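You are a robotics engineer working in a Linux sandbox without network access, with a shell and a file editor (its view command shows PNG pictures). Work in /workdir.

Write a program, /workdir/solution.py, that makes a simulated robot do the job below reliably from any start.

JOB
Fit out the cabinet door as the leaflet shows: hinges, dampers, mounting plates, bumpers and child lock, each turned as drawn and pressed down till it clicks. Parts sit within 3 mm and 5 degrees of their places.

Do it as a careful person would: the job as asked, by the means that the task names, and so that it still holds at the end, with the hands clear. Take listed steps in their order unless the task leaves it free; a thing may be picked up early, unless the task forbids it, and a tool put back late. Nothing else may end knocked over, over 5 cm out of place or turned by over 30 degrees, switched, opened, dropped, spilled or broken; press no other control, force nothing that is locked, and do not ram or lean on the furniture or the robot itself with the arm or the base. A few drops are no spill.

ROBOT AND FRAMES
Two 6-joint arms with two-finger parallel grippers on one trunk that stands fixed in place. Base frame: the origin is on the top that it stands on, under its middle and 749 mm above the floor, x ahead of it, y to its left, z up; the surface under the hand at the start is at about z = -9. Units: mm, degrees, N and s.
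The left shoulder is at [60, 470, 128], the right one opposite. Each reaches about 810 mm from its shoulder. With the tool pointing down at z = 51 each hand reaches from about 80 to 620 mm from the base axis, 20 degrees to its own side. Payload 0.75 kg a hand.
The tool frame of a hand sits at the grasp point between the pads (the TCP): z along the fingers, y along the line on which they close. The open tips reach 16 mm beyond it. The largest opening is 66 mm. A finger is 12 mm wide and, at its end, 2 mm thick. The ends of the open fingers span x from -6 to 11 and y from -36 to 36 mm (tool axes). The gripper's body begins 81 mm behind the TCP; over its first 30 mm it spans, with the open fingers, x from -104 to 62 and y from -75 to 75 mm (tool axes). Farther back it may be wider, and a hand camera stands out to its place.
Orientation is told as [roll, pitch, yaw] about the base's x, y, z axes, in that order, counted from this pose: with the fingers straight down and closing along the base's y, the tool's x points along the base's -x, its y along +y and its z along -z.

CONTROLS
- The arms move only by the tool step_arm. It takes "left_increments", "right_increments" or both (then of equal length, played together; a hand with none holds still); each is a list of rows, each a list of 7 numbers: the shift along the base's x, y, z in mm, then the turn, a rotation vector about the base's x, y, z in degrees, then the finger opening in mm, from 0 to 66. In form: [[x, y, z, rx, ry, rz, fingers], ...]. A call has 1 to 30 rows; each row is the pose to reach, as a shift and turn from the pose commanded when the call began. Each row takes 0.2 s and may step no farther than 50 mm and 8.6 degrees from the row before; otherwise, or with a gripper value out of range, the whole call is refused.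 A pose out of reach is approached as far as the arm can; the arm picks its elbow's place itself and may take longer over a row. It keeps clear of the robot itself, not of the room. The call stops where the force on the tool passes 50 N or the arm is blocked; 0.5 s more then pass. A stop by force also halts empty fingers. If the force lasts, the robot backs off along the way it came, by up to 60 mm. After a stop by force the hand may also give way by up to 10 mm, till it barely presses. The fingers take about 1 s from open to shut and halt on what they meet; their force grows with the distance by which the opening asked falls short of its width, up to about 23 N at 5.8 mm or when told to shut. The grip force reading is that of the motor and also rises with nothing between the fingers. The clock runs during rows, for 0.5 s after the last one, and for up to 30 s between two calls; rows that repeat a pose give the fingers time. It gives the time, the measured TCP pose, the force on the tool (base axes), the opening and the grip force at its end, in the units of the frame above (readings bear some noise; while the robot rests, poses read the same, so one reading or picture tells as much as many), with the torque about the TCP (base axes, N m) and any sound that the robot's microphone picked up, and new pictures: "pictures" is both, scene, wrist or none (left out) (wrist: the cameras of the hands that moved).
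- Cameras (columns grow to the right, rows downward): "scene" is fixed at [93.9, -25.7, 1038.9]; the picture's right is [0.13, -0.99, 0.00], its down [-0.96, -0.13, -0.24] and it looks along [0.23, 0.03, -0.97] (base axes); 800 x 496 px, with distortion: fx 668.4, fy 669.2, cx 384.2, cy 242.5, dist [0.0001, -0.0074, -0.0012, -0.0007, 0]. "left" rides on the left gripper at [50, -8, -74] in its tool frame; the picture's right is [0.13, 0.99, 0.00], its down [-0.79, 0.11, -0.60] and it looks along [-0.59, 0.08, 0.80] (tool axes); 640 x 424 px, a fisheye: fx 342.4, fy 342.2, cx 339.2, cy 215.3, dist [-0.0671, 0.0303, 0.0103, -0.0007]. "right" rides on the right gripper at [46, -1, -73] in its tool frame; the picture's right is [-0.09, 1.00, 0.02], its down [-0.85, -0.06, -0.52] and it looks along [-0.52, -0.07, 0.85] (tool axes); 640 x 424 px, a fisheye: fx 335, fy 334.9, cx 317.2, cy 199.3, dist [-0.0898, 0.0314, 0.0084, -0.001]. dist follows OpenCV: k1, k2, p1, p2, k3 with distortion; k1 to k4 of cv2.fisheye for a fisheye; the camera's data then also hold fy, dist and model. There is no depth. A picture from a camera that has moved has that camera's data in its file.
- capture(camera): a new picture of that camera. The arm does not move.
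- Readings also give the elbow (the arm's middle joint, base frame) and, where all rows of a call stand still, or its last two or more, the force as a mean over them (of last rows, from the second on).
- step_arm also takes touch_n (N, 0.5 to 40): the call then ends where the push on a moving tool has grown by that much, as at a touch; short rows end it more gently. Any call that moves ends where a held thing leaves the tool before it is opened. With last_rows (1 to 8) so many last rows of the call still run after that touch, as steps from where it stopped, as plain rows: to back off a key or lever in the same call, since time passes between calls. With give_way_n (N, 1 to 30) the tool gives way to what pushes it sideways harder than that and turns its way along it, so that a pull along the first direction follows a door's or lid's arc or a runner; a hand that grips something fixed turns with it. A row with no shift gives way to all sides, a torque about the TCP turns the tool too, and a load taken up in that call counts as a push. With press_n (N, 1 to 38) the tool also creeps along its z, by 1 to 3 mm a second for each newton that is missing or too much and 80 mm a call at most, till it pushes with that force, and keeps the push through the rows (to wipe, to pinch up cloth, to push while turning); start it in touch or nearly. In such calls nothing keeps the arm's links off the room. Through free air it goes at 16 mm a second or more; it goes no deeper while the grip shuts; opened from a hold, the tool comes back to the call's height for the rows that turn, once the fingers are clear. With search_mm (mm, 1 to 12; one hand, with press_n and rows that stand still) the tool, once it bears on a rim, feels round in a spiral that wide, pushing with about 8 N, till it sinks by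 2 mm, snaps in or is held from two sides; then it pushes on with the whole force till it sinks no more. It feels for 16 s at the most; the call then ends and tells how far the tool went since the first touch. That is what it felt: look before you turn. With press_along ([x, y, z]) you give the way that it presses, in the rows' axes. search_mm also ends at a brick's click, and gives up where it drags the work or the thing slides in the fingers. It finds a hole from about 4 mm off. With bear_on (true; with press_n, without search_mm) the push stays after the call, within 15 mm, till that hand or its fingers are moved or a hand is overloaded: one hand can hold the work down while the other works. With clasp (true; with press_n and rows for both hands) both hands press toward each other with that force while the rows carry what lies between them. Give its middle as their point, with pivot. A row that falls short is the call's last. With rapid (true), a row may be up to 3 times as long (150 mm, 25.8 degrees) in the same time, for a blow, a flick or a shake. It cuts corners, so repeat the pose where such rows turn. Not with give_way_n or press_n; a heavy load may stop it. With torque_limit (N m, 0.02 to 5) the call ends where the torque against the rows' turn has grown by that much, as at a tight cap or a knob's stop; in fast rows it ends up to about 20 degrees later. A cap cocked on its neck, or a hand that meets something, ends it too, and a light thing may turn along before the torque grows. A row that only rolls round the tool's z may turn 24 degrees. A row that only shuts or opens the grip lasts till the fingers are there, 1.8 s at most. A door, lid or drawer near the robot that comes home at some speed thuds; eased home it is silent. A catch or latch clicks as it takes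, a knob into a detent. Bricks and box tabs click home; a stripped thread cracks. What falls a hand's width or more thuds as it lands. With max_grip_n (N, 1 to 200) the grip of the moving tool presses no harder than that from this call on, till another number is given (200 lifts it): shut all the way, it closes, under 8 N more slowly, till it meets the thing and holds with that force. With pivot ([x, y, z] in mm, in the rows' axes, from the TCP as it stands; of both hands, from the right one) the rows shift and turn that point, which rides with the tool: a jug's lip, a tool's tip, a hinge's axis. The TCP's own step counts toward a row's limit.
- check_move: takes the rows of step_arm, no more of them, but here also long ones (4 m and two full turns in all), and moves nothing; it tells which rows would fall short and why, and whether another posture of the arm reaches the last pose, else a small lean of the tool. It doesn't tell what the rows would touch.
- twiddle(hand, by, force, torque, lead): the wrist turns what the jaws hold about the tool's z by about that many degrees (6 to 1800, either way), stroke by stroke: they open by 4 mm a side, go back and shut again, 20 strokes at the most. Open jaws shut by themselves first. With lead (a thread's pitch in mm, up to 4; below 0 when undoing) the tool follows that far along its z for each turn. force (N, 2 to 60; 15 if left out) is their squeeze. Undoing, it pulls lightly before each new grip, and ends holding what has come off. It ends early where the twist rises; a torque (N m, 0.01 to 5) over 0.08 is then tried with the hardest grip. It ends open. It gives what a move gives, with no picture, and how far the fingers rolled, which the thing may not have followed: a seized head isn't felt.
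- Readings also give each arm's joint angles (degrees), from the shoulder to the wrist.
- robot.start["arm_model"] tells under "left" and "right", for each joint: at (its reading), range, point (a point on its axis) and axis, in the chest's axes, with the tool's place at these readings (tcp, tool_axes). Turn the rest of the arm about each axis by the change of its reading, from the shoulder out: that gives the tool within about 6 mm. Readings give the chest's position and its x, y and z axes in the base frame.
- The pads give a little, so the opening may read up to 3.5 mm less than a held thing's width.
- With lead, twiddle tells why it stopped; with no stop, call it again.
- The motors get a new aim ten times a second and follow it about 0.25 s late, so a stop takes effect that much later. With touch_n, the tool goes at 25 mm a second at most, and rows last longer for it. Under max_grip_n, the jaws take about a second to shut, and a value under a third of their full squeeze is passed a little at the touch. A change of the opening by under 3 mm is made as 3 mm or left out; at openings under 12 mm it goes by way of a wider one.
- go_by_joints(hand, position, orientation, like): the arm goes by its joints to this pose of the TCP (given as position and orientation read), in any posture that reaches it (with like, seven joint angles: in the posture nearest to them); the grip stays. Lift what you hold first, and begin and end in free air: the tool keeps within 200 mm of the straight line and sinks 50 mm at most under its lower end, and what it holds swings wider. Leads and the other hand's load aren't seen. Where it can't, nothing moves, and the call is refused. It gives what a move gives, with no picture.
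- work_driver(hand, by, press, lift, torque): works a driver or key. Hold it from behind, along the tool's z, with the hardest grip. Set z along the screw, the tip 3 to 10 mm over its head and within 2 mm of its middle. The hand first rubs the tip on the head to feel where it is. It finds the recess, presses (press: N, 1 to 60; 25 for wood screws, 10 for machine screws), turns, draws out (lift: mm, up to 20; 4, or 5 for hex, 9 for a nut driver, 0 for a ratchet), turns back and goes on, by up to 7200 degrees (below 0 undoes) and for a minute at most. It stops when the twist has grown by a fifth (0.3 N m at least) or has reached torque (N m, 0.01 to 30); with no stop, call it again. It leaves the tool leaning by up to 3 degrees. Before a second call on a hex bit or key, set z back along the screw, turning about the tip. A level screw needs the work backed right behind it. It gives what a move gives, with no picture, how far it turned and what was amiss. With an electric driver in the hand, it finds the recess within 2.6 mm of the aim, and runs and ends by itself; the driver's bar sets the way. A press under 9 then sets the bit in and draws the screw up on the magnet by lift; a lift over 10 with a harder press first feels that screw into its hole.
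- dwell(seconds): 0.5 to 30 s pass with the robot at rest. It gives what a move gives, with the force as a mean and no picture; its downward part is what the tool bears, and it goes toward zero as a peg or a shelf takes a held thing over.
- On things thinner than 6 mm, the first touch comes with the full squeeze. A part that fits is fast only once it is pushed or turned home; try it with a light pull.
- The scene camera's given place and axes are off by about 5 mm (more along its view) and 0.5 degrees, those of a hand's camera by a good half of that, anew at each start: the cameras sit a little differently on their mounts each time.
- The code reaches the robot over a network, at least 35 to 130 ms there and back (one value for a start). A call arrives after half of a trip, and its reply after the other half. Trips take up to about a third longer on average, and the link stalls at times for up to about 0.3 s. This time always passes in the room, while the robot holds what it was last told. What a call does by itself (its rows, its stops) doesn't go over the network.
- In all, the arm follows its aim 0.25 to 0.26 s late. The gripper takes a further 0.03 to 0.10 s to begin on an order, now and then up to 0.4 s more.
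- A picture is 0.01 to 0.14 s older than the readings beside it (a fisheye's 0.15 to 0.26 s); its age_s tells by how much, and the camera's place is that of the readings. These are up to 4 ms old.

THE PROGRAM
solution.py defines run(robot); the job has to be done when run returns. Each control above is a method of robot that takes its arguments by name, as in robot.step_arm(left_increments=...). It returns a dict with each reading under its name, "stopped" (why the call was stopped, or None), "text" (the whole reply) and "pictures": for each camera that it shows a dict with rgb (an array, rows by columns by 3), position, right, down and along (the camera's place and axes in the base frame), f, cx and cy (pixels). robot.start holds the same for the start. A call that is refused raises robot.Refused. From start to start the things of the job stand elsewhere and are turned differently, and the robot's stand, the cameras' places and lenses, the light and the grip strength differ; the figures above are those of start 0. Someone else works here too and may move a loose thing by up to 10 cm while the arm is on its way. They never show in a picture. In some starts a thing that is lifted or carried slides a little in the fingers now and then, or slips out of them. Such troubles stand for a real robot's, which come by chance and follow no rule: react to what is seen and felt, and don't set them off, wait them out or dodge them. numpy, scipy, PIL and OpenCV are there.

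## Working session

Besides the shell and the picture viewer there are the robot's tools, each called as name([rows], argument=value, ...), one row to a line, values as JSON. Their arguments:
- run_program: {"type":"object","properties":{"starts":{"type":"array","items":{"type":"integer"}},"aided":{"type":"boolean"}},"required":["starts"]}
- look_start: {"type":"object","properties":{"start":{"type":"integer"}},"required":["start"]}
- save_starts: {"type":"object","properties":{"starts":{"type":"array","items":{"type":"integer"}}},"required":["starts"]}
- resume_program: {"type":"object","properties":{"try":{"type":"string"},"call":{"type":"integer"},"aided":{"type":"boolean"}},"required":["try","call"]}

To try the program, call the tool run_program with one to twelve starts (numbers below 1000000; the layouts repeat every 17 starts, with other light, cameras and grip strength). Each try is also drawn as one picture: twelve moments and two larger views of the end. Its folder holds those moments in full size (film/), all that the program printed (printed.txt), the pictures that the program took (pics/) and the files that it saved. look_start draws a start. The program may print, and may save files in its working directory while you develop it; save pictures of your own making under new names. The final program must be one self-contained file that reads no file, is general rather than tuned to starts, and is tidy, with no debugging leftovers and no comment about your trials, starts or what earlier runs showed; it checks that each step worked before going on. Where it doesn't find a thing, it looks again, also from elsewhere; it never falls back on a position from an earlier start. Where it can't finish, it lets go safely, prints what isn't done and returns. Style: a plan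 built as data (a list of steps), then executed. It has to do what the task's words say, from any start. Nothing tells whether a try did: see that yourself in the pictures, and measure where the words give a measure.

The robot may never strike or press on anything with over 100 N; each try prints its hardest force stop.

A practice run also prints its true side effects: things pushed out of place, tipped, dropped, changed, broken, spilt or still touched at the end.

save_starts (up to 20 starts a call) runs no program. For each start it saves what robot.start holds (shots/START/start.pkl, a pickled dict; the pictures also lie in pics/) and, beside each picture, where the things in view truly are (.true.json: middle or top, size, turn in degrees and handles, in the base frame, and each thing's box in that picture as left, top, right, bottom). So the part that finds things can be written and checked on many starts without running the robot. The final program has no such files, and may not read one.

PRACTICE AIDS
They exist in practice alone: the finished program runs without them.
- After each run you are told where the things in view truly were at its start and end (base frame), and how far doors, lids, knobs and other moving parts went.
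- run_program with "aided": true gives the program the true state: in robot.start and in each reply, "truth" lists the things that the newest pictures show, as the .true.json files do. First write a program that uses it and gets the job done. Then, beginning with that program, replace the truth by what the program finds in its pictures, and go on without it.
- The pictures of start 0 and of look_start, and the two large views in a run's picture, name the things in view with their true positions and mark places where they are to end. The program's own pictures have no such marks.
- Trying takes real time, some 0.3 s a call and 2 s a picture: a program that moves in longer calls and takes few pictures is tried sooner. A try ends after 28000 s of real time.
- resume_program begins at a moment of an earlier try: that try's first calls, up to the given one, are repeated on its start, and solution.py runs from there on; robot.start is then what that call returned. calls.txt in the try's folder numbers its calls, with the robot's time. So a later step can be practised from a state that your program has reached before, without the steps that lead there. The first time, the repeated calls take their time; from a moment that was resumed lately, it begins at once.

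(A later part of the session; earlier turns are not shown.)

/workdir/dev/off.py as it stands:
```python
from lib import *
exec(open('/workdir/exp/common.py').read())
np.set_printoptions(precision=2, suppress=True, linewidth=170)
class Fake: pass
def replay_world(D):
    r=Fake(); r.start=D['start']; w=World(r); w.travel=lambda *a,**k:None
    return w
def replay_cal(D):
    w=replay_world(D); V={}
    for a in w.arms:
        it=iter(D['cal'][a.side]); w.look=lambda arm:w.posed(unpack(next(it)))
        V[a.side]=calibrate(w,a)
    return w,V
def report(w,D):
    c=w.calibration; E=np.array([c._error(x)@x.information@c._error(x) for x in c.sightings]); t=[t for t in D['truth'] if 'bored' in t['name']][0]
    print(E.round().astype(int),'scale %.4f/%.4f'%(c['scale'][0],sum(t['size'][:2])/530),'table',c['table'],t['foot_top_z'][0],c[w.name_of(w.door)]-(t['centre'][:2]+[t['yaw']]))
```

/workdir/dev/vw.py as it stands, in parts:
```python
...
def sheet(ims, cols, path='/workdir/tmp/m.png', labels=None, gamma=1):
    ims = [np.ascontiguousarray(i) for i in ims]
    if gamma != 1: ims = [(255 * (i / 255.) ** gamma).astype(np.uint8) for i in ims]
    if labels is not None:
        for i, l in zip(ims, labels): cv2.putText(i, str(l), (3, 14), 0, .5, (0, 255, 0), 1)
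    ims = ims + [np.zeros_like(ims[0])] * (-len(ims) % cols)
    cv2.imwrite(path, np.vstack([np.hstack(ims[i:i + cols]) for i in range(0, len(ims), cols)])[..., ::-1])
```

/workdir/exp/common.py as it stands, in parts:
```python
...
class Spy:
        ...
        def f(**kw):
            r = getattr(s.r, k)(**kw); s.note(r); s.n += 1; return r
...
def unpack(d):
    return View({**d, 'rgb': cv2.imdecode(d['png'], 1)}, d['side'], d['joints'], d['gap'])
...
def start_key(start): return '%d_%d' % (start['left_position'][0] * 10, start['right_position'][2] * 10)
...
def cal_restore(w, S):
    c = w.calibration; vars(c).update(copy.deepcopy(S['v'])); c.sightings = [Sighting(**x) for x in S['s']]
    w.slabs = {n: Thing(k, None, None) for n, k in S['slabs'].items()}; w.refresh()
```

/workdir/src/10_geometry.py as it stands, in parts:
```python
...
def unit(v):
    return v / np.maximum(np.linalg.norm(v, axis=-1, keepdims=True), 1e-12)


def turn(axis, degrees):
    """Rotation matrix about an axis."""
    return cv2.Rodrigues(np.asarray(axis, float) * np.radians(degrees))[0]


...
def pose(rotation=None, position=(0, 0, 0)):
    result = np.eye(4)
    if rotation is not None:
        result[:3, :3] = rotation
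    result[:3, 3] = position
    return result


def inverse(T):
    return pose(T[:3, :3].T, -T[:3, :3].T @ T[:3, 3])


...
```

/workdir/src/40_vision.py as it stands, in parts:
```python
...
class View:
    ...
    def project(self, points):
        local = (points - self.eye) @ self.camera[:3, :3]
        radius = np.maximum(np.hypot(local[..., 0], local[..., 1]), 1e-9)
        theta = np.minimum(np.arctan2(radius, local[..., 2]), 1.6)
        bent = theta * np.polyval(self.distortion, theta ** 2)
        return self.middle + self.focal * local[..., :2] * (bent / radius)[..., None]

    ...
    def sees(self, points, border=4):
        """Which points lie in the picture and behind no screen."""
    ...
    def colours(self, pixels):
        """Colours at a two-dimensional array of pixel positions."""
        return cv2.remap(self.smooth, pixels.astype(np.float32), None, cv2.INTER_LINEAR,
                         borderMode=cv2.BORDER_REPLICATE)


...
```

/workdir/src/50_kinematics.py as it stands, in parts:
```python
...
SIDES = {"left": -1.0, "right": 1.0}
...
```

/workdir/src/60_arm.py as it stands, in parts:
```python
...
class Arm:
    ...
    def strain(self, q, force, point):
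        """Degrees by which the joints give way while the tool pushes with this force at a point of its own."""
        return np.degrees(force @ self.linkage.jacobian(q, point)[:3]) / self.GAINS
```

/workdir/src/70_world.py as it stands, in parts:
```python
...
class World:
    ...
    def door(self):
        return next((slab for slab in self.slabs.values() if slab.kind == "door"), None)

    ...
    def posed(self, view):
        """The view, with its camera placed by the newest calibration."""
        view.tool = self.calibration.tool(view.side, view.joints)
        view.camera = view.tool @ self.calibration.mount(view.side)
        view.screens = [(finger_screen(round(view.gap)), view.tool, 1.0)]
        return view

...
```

run_program(starts=[120,104], aided=true)

```text
start 120: the program ran to its end; ended at 389 s after 251 calls; force stops 0; side effects: none; picture: runs/016_start120/film.png
truly, at the start (base frame, mm): bored cabinet door middle [333.0, 44.0, 3.0], turned 173.0 degrees; cup hinge middle [366.0, 329.0, 42.0], turned -98.0 degrees; cup hinge middle [374.0, -216.0, 42.0], turned -103.0 degrees; hinge damper middle [421.0, 306.0, 3.0], turned -108.0 degrees; hinge damper middle [318.0, -155.0, 21.0], turned -130.0 degrees; mounting plate middle [321.0, 375.0, 41.0], turned 80.0 degrees; mounting plate middle [304.0, -220.0, 41.0], turned 84.0 degrees; door bumper middle [276.0, 447.0, 1.0], turned 81.0 degrees; door bumper middle [484.0, -138.0, 0.0], turned -177.0 degrees; child lock middle [167.0, -234.0, 6.0], turned 61.0 degrees; second hinge board middle [313.0, -202.0, 10.0], turned -103.0 degrees; first hinge board middle [304.0, 338.0, 10.0], turned -98.0 degrees
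truly, at the end (base frame, mm): bored cabinet door middle [359.0, 47.0, 3.0], turned -179.0 degrees; cup hinge middle [366.0, 329.0, 42.0], turned -98.0 degrees; cup hinge middle [445.0, -41.0, 39.0], turned -179.0 degrees; hinge damper middle [421.0, 306.0, 3.0], turned -108.0 degrees; hinge damper middle [415.0, -48.0, 26.0], turned 171.0 degrees; mounting plate middle [321.0, 375.0, 41.0], turned 80.0 degrees; mounting plate middle [397.0, -110.0, 1.0], turned 154.0 degrees; door bumper middle [276.0, 447.0, 1.0], turned 81.0 degrees; door bumper middle [484.0, -138.0, 0.0], turned -177.0 degrees; child lock middle [167.0, -234.0, 6.0], turned 61.0 degrees; first hinge board middle [304.0, 338.0, 10.0], turned -98.0 degrees; second hinge board middle [312.0, -202.0, 10.0], turned -103.0 degrees
 -1.3   3.05] F [-1.5  1.8 15.6] gap 0.0 19.4
   press 15 [ 3.74 -1.2   3.05] F [-4.4 -4.5 18. ] gap 0.0 19.4
   press 18 [ 3.44 -1.21  2.65] F [-4.6 -3.1 20.5] gap 0.0 19.9
   press 21 [ 3.85 -1.2   2.66] F [ 2.9  4.2 23.6] gap 0.0 18.9
   press 24 [ 3.65 -1.31  2.56] F [-4.1 -2.7 25.7] gap 0.0 19.3
   press 27 [ 3.14 -1.11  2.45] F [ 0.1  0.7 28.3] gap 0.0 19.6
   press 30 [ 2.95 -1.11  2.45] F [-4.8 -3.4 32.7] gap 0.0 20.0
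   press 33 [ 2.95 -1.01  2.35] F [ 0.5  2.7 35.8] gap 0.0 19.8
   press 20 [ 1.75 -1.31  2.57] F [-5.2 -5.  23.8] gap 0.0 19.1
   press 6 [ 3.85 -1.21  2.77] F [-3.2 -2.2 12.8] gap 0.0 19.7
   final 0.23 [-0.07  3.18  2.45 -0.04 -0.01 -0.08]
plate score 0.56 [ 2.95 -0.04 -0.81] [ 45.12   6.03 113.02   0.77  60.21 -38.81] [  49.3    35.8    62.6     0.99   80.94 -123.73]
   at [ 0.29 -0.57  0.25] F [1.3 1.  3.4] gap 25.5 0.1
   shut [ 0.39 -0.57  0.05] F [ 0.8 -0.5  3.5] gap 6.5 28.1
   inhand lifted 0.65 [ 0.98 -0.11  0.14  0.01 -0.02 -0.02] to seat [ 74.23 158.79  22.59   0.    -0.02  -1.58]
   inhand hover 0.61 [ 0.03 -0.33  0.35 -0.   -0.   -0.  ] to seat [ 0.25 -0.49 56.45 -0.01 -0.    0.  ]
   door 0.13 [ 0.09 -2.79  1.78 -0.    0.    0.  ]
   over [-1.95 -2.16 47.32] F [ 7.1  7.6 -0.4] gap 6.4 28.2
   search 12.6 [  0.78   1.27 -18.46] F [-0.2 -0.6  2.1] gap 6.4 28.1
   inhand searched 0.60 [ 0.07 -0.28 -0.53 -0.01  0.    0.  ] to seat [ -1.66  -2.9  -18.89  -0.03   0.02   0.  ]
   opened [  0.78   1.27 -20.97] F [2.4 2.1 2.5] gap 26.4 0.0
   final 0.19 [ 0.48 -0.22 -2.99  0.05  0.    0.02]
   press 0 [ 1.54 -2.43 -5.07] F [3.3 3.3 1.7] gap 0.0 22.0
   press 3 [ 0.55 -3.84 -6.84] F [-3.5 -4.8 -0.3] gap 0.0 21.8
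   press 6 [-0.35 -3.85 -9.74] F [-3.1 -2.9  0.4] gap 0.0 22.2
   press 9 [ -0.15  -4.16 -13.72] F [0.9 2.1 4. ] gap 0.0 22.1
   press 12 [ -0.64  -5.47 -19.1 ] F [-2.7 -3.1  1.6] gap 0.0 21.4
   press 15 [ -0.94  -5.78 -21.88] F [0.1 1.7 3.3] gap 0.0 21.8
   press 18 [ -2.03  -6.9  -27.76] F [ 0.1 -0.9  1.4] gap 0.0 21.6
   press 21 [ -2.42  -7.9  -30.34] F [1.2 1.7 2.4] gap 0.0 21.7
   press 24 [ -3.42  -8.92 -34.42] F [0.4 0.6 2.9] gap 0.0 21.7
   press 27 [ -4.91 -10.53 -40.39] F [0.1 0.3 1.4] gap 0.0 21.7
   press 30 [ -5.4  -11.44 -42.88] F [0.8 0.8 3.2] gap 0.0 21.9
   press 33 [ -7.19 -13.45 -49.04] F [-1.3 -1.4  1.4] gap 0.0 21.6
   press 20 [ -6.   -11.15 -46.98] F [-1.3 -1.3 -3.6] gap 0.0 21.7
   press 6 [ -1.93  -6.19 -25.77] F [ 3.9  5.1 -1.5] gap 0.0 22.0
   final 0.18 [-1.13  2.11  0.71  0.07  0.06 -0.01]

start 104: the program ran to its end; ended at 490 s after 297 calls; force stops 0; side effects: none; picture: runs/016_start104/film.png
truly, at the start (base frame, mm): bored cabinet door middle [273.0, -39.0, 1.0], turned 86.0 degrees; cup hinge middle [378.0, 245.0, 43.0], turned -102.0 degrees; cup hinge middle [356.0, -301.0, 43.0], turned -91.0 degrees; hinge damper middle [254.0, 146.0, 1.0], turned 90.0 degrees; hinge damper middle [414.0, -267.0, 1.0], turned 89.0 degrees; mounting plate middle [315.0, 315.0, 41.0], turned -107.0 degrees; mounting plate middle [300.0, -338.0, 41.0], turned 91.0 degrees; door bumper middle [227.0, 225.0, 15.0], turned 117.0 degrees; door bumper middle [213.0, -247.0, 15.0], turned 149.0 degrees; child lock middle [211.0, -338.0, 30.0], turned -91.0 degrees; second hinge board middle [288.0, -299.0, 9.0], turned -91.0 degrees; first hinge board middle [312.0, 259.0, 9.0], turned -102.0 degrees; door leaflet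 middle [557.0, -181.0, 115.0], turned -96.0 degrees
truly, at the end (base frame, mm): bored cabinet door middle [273.0, -39.0, 1.0], turned 86.0 degrees; cup hinge middle [378.0, 245.0, 43.0], turned -102.0 degrees; cup hinge middle [171.0, -124.0, 40.0], turned 86.0 degrees; hinge damper middle [254.0, 146.0, 1.0], turned 90.0 degrees; hinge damper middle [414.0, -267.0, 1.0], turned 89.0 degrees; mounting plate middle [315.0, 315.0, 41.0], turned -107.0 degrees; mounting plate middle [133.0, -127.0, 7.0], turned 2.0 degrees; door bumper middle [227.0, 225.0, 15.0], turned 117.0 degrees; door bumper middle [361.0, -201.0, 19.0], turned -162.0 degrees; child lock middle [359.0, -46.0, 27.0], turned 86.0 degrees; second hinge board middle [287.0, -300.0, 9.0], turned -91.0 degrees; first hinge board middle [312.0, 259.0, 9.0], turned -102.0 degrees; door leaflet middle [557.0, -181.0, 115.0], turned -96.0 degrees
 24.5
   press 21 [-4.47 -2.37 -8.19] F [ 0.8  2.  14.3] gap 0.0 25.2
   press 24 [-4.47 -2.38 -8.3 ] F [ 0.8  2.2 18.5] gap 0.0 25.1
   press 27 [-4.47 -2.37 -8.29] F [-2.8 -0.6 21.1] gap 0.0 25.2
   press 30 [-4.47 -2.37 -8.29] F [-1.7 -0.4 23.9] gap 0.0 24.7
   press 33 [-4.47 -2.37 -8.39] F [ 0.5  1.9 26.8] gap 0.0 24.7
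   press 20 [-4.47 -2.38 -8.3 ] F [-3.  -0.9 15.8] gap 0.0 24.8
   press 6 [-4.47 -2.48 -8.1 ] F [0.4 2.6 4.2] gap 0.0 24.2
   final 0.15 [ 1.45 -1.85  5.34 -0.02 -0.01 -0.  ]
lock score 0.67 [ 1.04 -1.34 -0.3 ] [ 40.28 -17.57 148.06   1.34  49.   134.25] [ 54.51  38.55  68.86   1.88  72.08 -28.92]
   at [-0.07  0.22  0.48] F [0.4 1.6 3.8] gap 61.4 0.0
   shut [ 0.22  0.33 -0.32] F [1.1 1.8 5.2] gap 25.3 32.7
   inhand lifted 0.60 [ 0.17 -0.14  0.18 -0.01  0.    0.  ] to seat [-304.96  126.92   42.64   -0.      0.01   -3.09]
   inhand hover 0.59 [-0.11 -0.28 -0.11 -0.01  0.   -0.01] to seat [ 0.39  0.87 22.55 -0.01  0.   -0.01]
   door 0.91 [-0.11 -0.04 -0.38  0.   -0.    0.  ]
   over [-1.31  0.    9.95] F [0.1 2.1 7.9] gap 25.3 33.2
   search 10.6 [-0.54 -1.71  1.27] F [1.7 3.4 4.3] gap 25.3 33.3 the right tool went since the first touch: [0.8, -1.7, -8.6] stopped in row 5 (right hand): it sank and bears again, or is held from two sides; the commanded pose is now the measured one
   inhand searched 0.64 [ 0.26  0.41  0.35  0.01 -0.01 -0.  ] to seat [-0.29  0.2   1.49 -0.01 -0.07  0.01]
   opened [-0.54 -1.61  1.27] F [ 2.5  2.2 -0.3] gap 62.1 0.1
   final 0.61 [ 0.34 -0.03  1.72 -0.   -0.01  0.01]
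   press 0 [-0.16 -1.42  1.43] F [-4.5 -5.4  3. ] gap 0.0 26.0
   press 3 [ 0.13 -1.12  1.33] F [-3.1 -5.3  6.1] gap 0.0 25.7
   press 6 [ 0.13 -1.02  1.23] F [-5.3 -6.4  9. ] gap 0.0 25.7
   press 9 [ 0.23 -0.72  1.12] F [-0.5 -2.  12.2] gap 0.0 25.4
   press 12 [ 0.33 -0.92  1.03] F [-0.4  1.7 16.7] gap 0.0 25.4
   press 15 [ 0.03 -1.03  0.13] F [ 1.5  3.  19.5] gap 0.0 25.6 heard: snap
   press 18 [ 0.03 -1.03  0.03] F [ 1.2  1.4 21.5] gap 0.0 26.2
   press 21 [ 0.04 -0.93  0.03] F [ 3.7  4.6 26. ] gap 0.0 26.1
   press 24 [ 0.04 -0.93  0.03] F [ 1.1  0.8 27.1] gap 0.0 25.7
   press 27 [ 0.13 -0.93  0.03] F [ 1.3  4.  31.1] gap 0.0 25.7
   press 30 [ 0.03 -1.03 -0.07] F [-2.7 -4.1 32.1] gap 0.0 26.0
   press 33 [ 0.03 -1.03 -0.07] F [-1.7 -1.7 32.6] gap 0.0 26.0
   press 20 [ 0.03 -1.03  0.03] F [-1.2 -2.3 21.1] gap 0.0 26.3
   press 6 [ 0.13 -1.13  0.13] F [-1.8 -1.7 10.6] gap 0.0 25.2
   final 0.61 [-0.32 -0.1   0.86 -0.    0.    0.01]
```

```bash
cd /workdir && grep -h -E "score|search |heard|final|door|over" runs/016_start1{20,04}/printed.txt | tr -s ' ' | cut -c1-210 | head -n 60; sed -n 12,25p runs/016_start104/printed.txt | tr -s ' '
```

```text
hinge score 0.61 [ 2.9 0.64 -0.47] [ 37.31 14.52 100.39 1.25 64.7 139.66] [ 49.8 38.21 61.73 0.99 79.39 -123.22]
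 inhand hover 0.65 [ 0.07 -0.04 -0.19 -0. -0. -0. ] to seat [ 0.81 0.22 21.94 -0. -0.01 0. ]
 door 0.92 [-0.16 0.19 0.13 -0. -0. 0. ]
 over [-1.72 -1.22 11.42] F [0.4 2.5 0.8] gap 18.1 27.5
 search 2.5 [-0.62 -0.53 -0.91] F [1. 2.3 3.1] gap 18.1 28.0 the right tool went since the first touch: [0.1, -0.2, -0.8] heard: snap stopped in row 5 (right hand): it sank and bears again, or is held from two 
 final 0.60 [0.17 0.03 0.02 0.01 0.01 0.01]
 final 0.60 [ 0.27 -0.04 0.03 0.01 0.01 0.01]
damper score 0.55 [ 2.38 -0.41 0.01] [ 51.16 18.45 102.46 -0.09 58.71 2.04] [50.37 45.16 55.96 0.99 78.21 57.34]
 inhand hover 0.55 [-0.13 0.04 -0.37 0. 0. 0.01] to seat [ 5.58 -4.1 24. -0. 0. 0.01]
 door 0.20 [-2. -3.46 2.53 -0. 0. -0. ]
 over [-4.82 0.59 6.67] F [-2. 2.8 4.3] gap 19.2 27.8
 search 17.6 [-2.34 -5.61 1.19] F [ 6.7 6. 10.9] gap 19.2 28.1 the right tool went since the first touch: [1.5, -5.6, -2.3]
 final 0.25 [ 1.93 2.21 2.44 0.14 -0.01 0. ]
 final 0.23 [-0.07 3.18 2.45 -0.04 -0.01 -0.08]
plate score 0.56 [ 2.95 -0.04 -0.81] [ 45.12 6.03 113.02 0.77 60.21 -38.81] [ 49.3 35.8 62.6 0.99 80.94 -123.73]
 inhand hover 0.61 [ 0.03 -0.33 0.35 -0. -0. -0. ] to seat [ 0.25 -0.49 56.45 -0.01 -0. 0. ]
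 door 0.13 [ 0.09 -2.79 1.78 -0. 0. 0. ]
 over [-1.95 -2.16 47.32] F [ 7.1 7.6 -0.4] gap 6.4 28.2
 search 12.6 [ 0.78 1.27 -18.46] F [-0.2 -0.6 2.1] gap 6.4 28.1
 final 0.19 [ 0.48 -0.22 -2.99 0.05 0. 0.02]
 final 0.18 [-1.13 2.11 0.71 0.07 0.06 -0.01]
hinge score 0.60 [ 1.95 0.73 -0.72] [ 27.55 4.41 113.97 2.32 61.51 120.65] [ 73.43 7.43 110.36 1.88 61.65 -10.03]
 inhand hover 0.65 [ 0.06 -0.01 -0.22 0. -0. -0. ] to seat [-0.49 0.35 22.31 0. -0. -0. ]
 door 0.91 [ 0.18 0.27 -0.13 0. -0. -0. ]
 over [-0.98 1.49 11.87] F [0.2 1. 1.1] gap 19.8 33.4
 search 17.2 [-0.58 -1.22 8.26] F [-3.2 -2.1 10.7] gap 19.2 33.0 the right tool went since the first touch: [-0.4, -2.7, -2.2]
 final 0.42 [-1.74 0.38 4.61 -0.05 -0.05 0.01]
plate score 0.53 [ 1.11 -0.3 -0.23] [ 27.86 -7.34 128.75 2.22 57.79 -61.13] [ 74.85 5.53 108.87 1.87 65.03 -8.6 ]
 inhand hover 0.66 [-0.33 -0.26 0.63 0. -0. -0.02] to seat [-0.66 0.07 55.98 0. 0. -0.02]
 door 0.79 [-0.76 -0.18 -0.16 0. -0. 0. ]
 over [ 0.34 3.36 47.9 ] F [ 2.2 5.1 10.4] gap 7.0 32.6
 search 16.8 [ 0.51 3.75 44.3 ] F [ 0.4 -1.1 9.2] gap 7.0 33.1 the right tool went since the first touch: [0.4, 0.3, -3.7]
 final 0.21 [-0.84 -0.77 -3.13 0. 0.02 -0.01]
 press 30 [-5.5 -3.56 -8.43] F [-1.5 1.6 21.9] gap 0.0 24.1 heard: snap
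 final 0.20 [-1.45 -0.65 -3.67 -0.01 0.06 0.01]
bumper score 0.75 [ 0.64 -0.15 -0.26] [ 55.57 -2.99 133.85 1.93 48.63 -27.96] [ 43.59 20.77 100.43 1.91 58.32 -39.89]
 inhand hover 0.67 [-0.05 -0.05 0.09 -0.01 0. 0. ] to seat [-0.76 0.39 19.45 -0. 0.01 0. ]
 door 0.83 [ 0.1 -0.85 -1.15 0. -0. 0. ]
 over [-1.27 1.95 8.92] F [-0.9 0.7 2.3] gap 12.2 33.0
 search 17.2 [-0.68 3.05 8.2 ] F [ 1.8 2.2 12.3] gap 12.2 32.8 the right tool went since the first touch: [0.3, 0.8, 0.0]
 final 0.19 [-0.74 0.24 1.71 -0.02 0. 0. ]
 final 0.15 [ 1.45 -1.85 5.34 -0.02 -0.01 -0. ]
lock score 0.67 [ 1.04 -1.34 -0.3 ] [ 40.28 -17.57 148.06 1.34 49. 134.25] [ 54.51 38.55 68.86 1.88 72.08 -28.92]
 inhand hover 0.59 [-0.11 -0.28 -0.11 -0.01 0. -0.01] to seat [ 0.39 0.87 22.55 -0.01 0. -0.01]
 door 0.91 [-0.11 -0.04 -0.38 0. -0. 0. ]
 over [-1.31 0. 9.95] F [0.1 2.1 7.9] gap 25.3 33.2
 search 10.6 [-0.54 -1.71 1.27] F [1.7 3.4 4.3] gap 25.3 33.3 the right tool went since the first touch: [0.8, -1.7, -8.6] stopped in row 5 (right hand): it sank and bears again, or is held from two sides; the 
 final 0.61 [ 0.34 -0.03 1.72 -0. -0.01 0.01]
 press 15 [ 0.03 -1.03 0.13] F [ 1.5 3. 19.5] gap 0.0 25.6 heard: snap
 final 0.61 [-0.32 -0.1 0.86 -0. 0. 0.01]
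plate score 0.53 [ 1.11 -0.3 -0.23] [ 27.86 -7.34 128.75 2.22 57.79 -61.13] [ 74.85 5.53 108.87 1.87 65.03 -8.6 ]
 at [ 0.59 -0.21 -0.25] F [ 0.8 -0.4 2.7] gap 25.9 0.0
 shut [-0.29 0.48 -0.85] F [ 1.1 -1.3 2.9] gap 7.0 32.9
 inhand lifted 0.68 [-0.4 -0.11 0.7 0.01 -0. -0.01] to seat [-204.24 -168.89 20.12 0.01 -0.01 0.08]
 inhand hover 0.66 [-0.33 -0.26 0.63 0. -0. -0.02] to seat [-0.66 0.07 55.98 0. 0. -0.02]
 door 0.79 [-0.76 -0.18 -0.16 0. -0. 0. ]
 over [ 0.34 3.36 47.9 ] F [ 2.2 5.1 10.4] gap 7.0 32.6
 search 16.8 [ 0.51 3.75 44.3 ] F [ 0.4 -1.1 9.2] gap 7.0 33.1 the right tool went since the first touch: [0.4, 0.3, -3.7]
 inhand searched 0.65 [ 3.24 0.04 1.27 -0. -0.06 0.01] to seat [ 7.93 -0.19 45.55 -0. -0.07 0. ]
 opened [-0.57 0.72 38.13] F [-0.3 1.4 4.6] gap 25.9 0.0
 final 0.21 [-0.84 -0.77 -3.13 0. 0.02 -0.01]
 press 0 [0.67 0.16 0.46] F [1. 0.6 2.8] gap 0.0 23.7
 press 3 [-0.63 -1.35 -2.72] F [ 0.7 -1.2 1.9] gap 0.0 24.6
 press 6 [-0.92 -2.97 -5.41] F [-0.1 1. 3.2] gap 0.0 24.2
```

```bash
cd /workdir
rm -rf runs/01[56]*/pics; cd dev && cat >> off.py <<'EOF'
FILES={int(f.split('start')[1].split('/')[0]):f for f in sorted(glob.glob('/workdir/runs/01[234]_start*/data.pkl'))}
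def load(st):
    D=pickle.load(open(FILES[st],'rb')); w=replay_world(D); cal_restore(w,pickle.load(open(f"/workdir/tmp/cal_{start_key(D['start'])}.pkl",'rb'))[0])
    td=[t for t in D['truth'] if 'bored' in t['name']][0]; w.fix=w.door.pose@inverse(pose(turn(Z,td['yaw']),td['centre'][:2]+[td['foot_top_z'][0]]))
    V={h:[w.posed(unpack(d)) for d in D['over'][h]] for h in SIDES}
    return D,w,V
EOF
cat > t4.py <<'EOF'
from off import *
ims=[]
for st in map(int,sys.argv[1:]):
    D,w,V=load(st); U,W=np.meshgrid(np.arange(560,-540,-1.4),np.arange(620,60,-1.4)); P=np.stack([W,U,0*U+w.table+16],-1); best=np.zeros(U.shape); im=np.zeros(P.shape,np.uint8)
    for v in V['left']+V['right']:
        d=v.eye-P; q=unit(d)[...,2]; m=q>np.maximum(best,.6); m[m]=v.sees(P[m]); im[m]=v.colours(v.project(P))[m]; best[m]=q[m]
    ims.append(im)
sheet(ims,2,gamma=.8)
EOF
python3 t4.py 102 107 116 117
```

```text
(no output)
```

View /workdir/tmp/m.png

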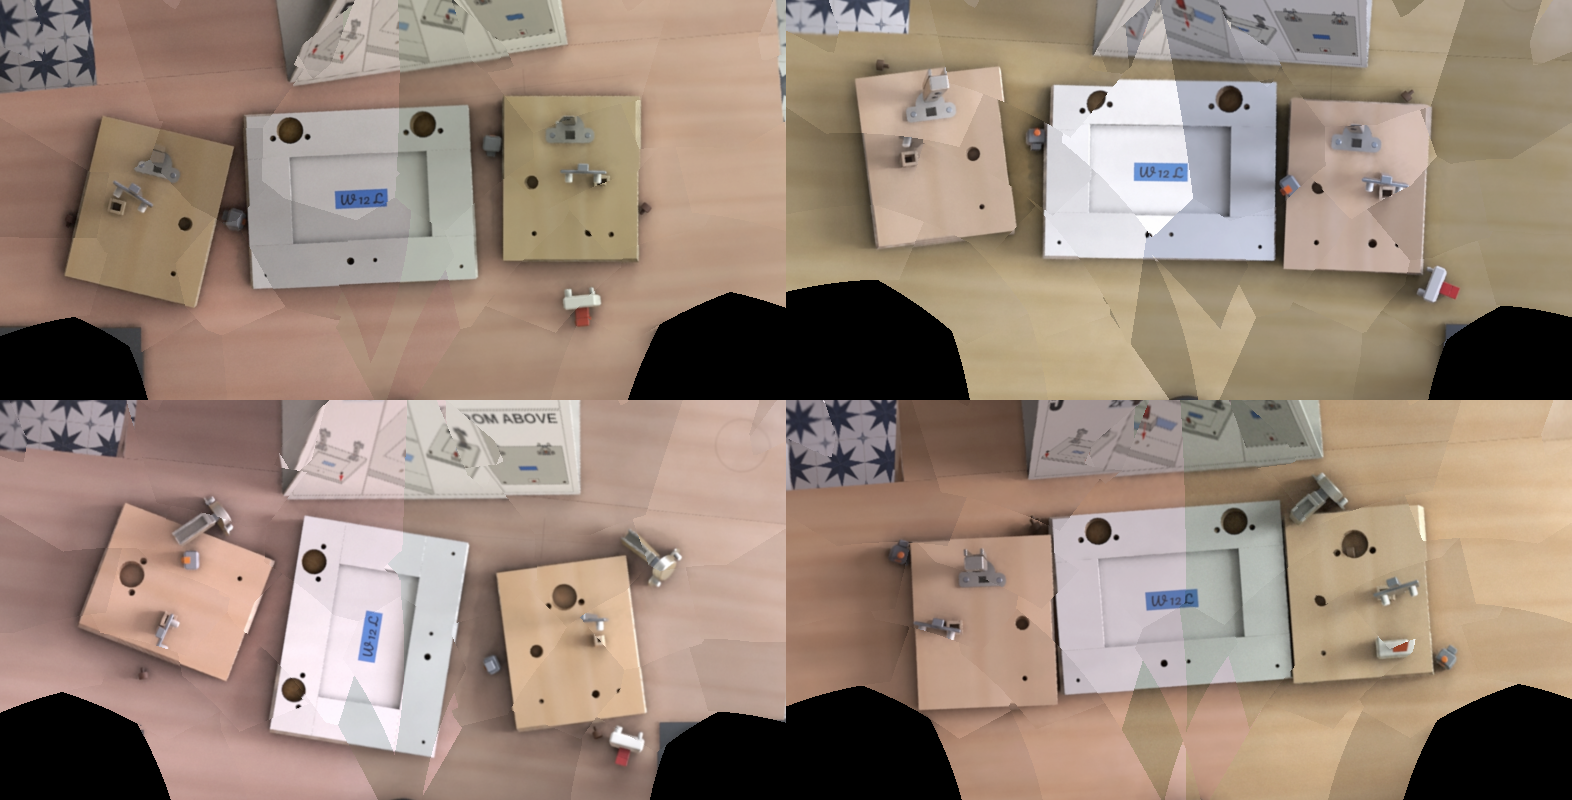

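```bash
cd /workdir && ls && wc -l src/*.py exp/*.py dev/*.py && cat build.sh
```

```text
build.sh
dev
exp
pics
runs
shots
solution.py
src
start0
tmp
   82 src/10_geometry.py
  142 src/20_solids.py
  131 src/30_models.py
  156 src/40_vision.py
  156 src/50_kinematics.py
  114 src/60_arm.py
  143 src/70_world.py
  106 src/72_calibrate.py
   28 exp/collect.py
   35 exp/common.py
   59 exp/phys.py
   63 exp/phys2.py
  106 dev/base0.py
   31 dev/c1.py
   15 dev/f1.py
   10 dev/f2.py
   22 dev/f3.py
   17 dev/f4.py
   31 dev/k1.py
   33 dev/k2.py
   13 dev/l1.py
   25 dev/l2.py
   11 dev/l3.py
    9 dev/l4.py
    5 dev/l5.py
   30 dev/lib.py
    4 dev/mkcal.py
   22 dev/off.py
    7 dev/p2.py
   56 dev/parts.py
   71 dev/pfit.py
   15 dev/plot.py
    6 dev/t1.py
    9 dev/t2.py
    8 dev/t3.py
    8 dev/t4.py
   12 dev/tab.py
   21 dev/vw.py
 1812 total
#!/bin/bash
# build.sh [experiment]
cd /workdir
if [ -n "$1" ]; then cat src/*.py exp/common.py exp/$1.py > solution.py; else cat src/*.py > solution.py; fi
python3 -c "import ast;ast.parse(open('/workdir/solution.py').read())" && python3 -c "exec(open('/workdir/solution.py').read())"
```

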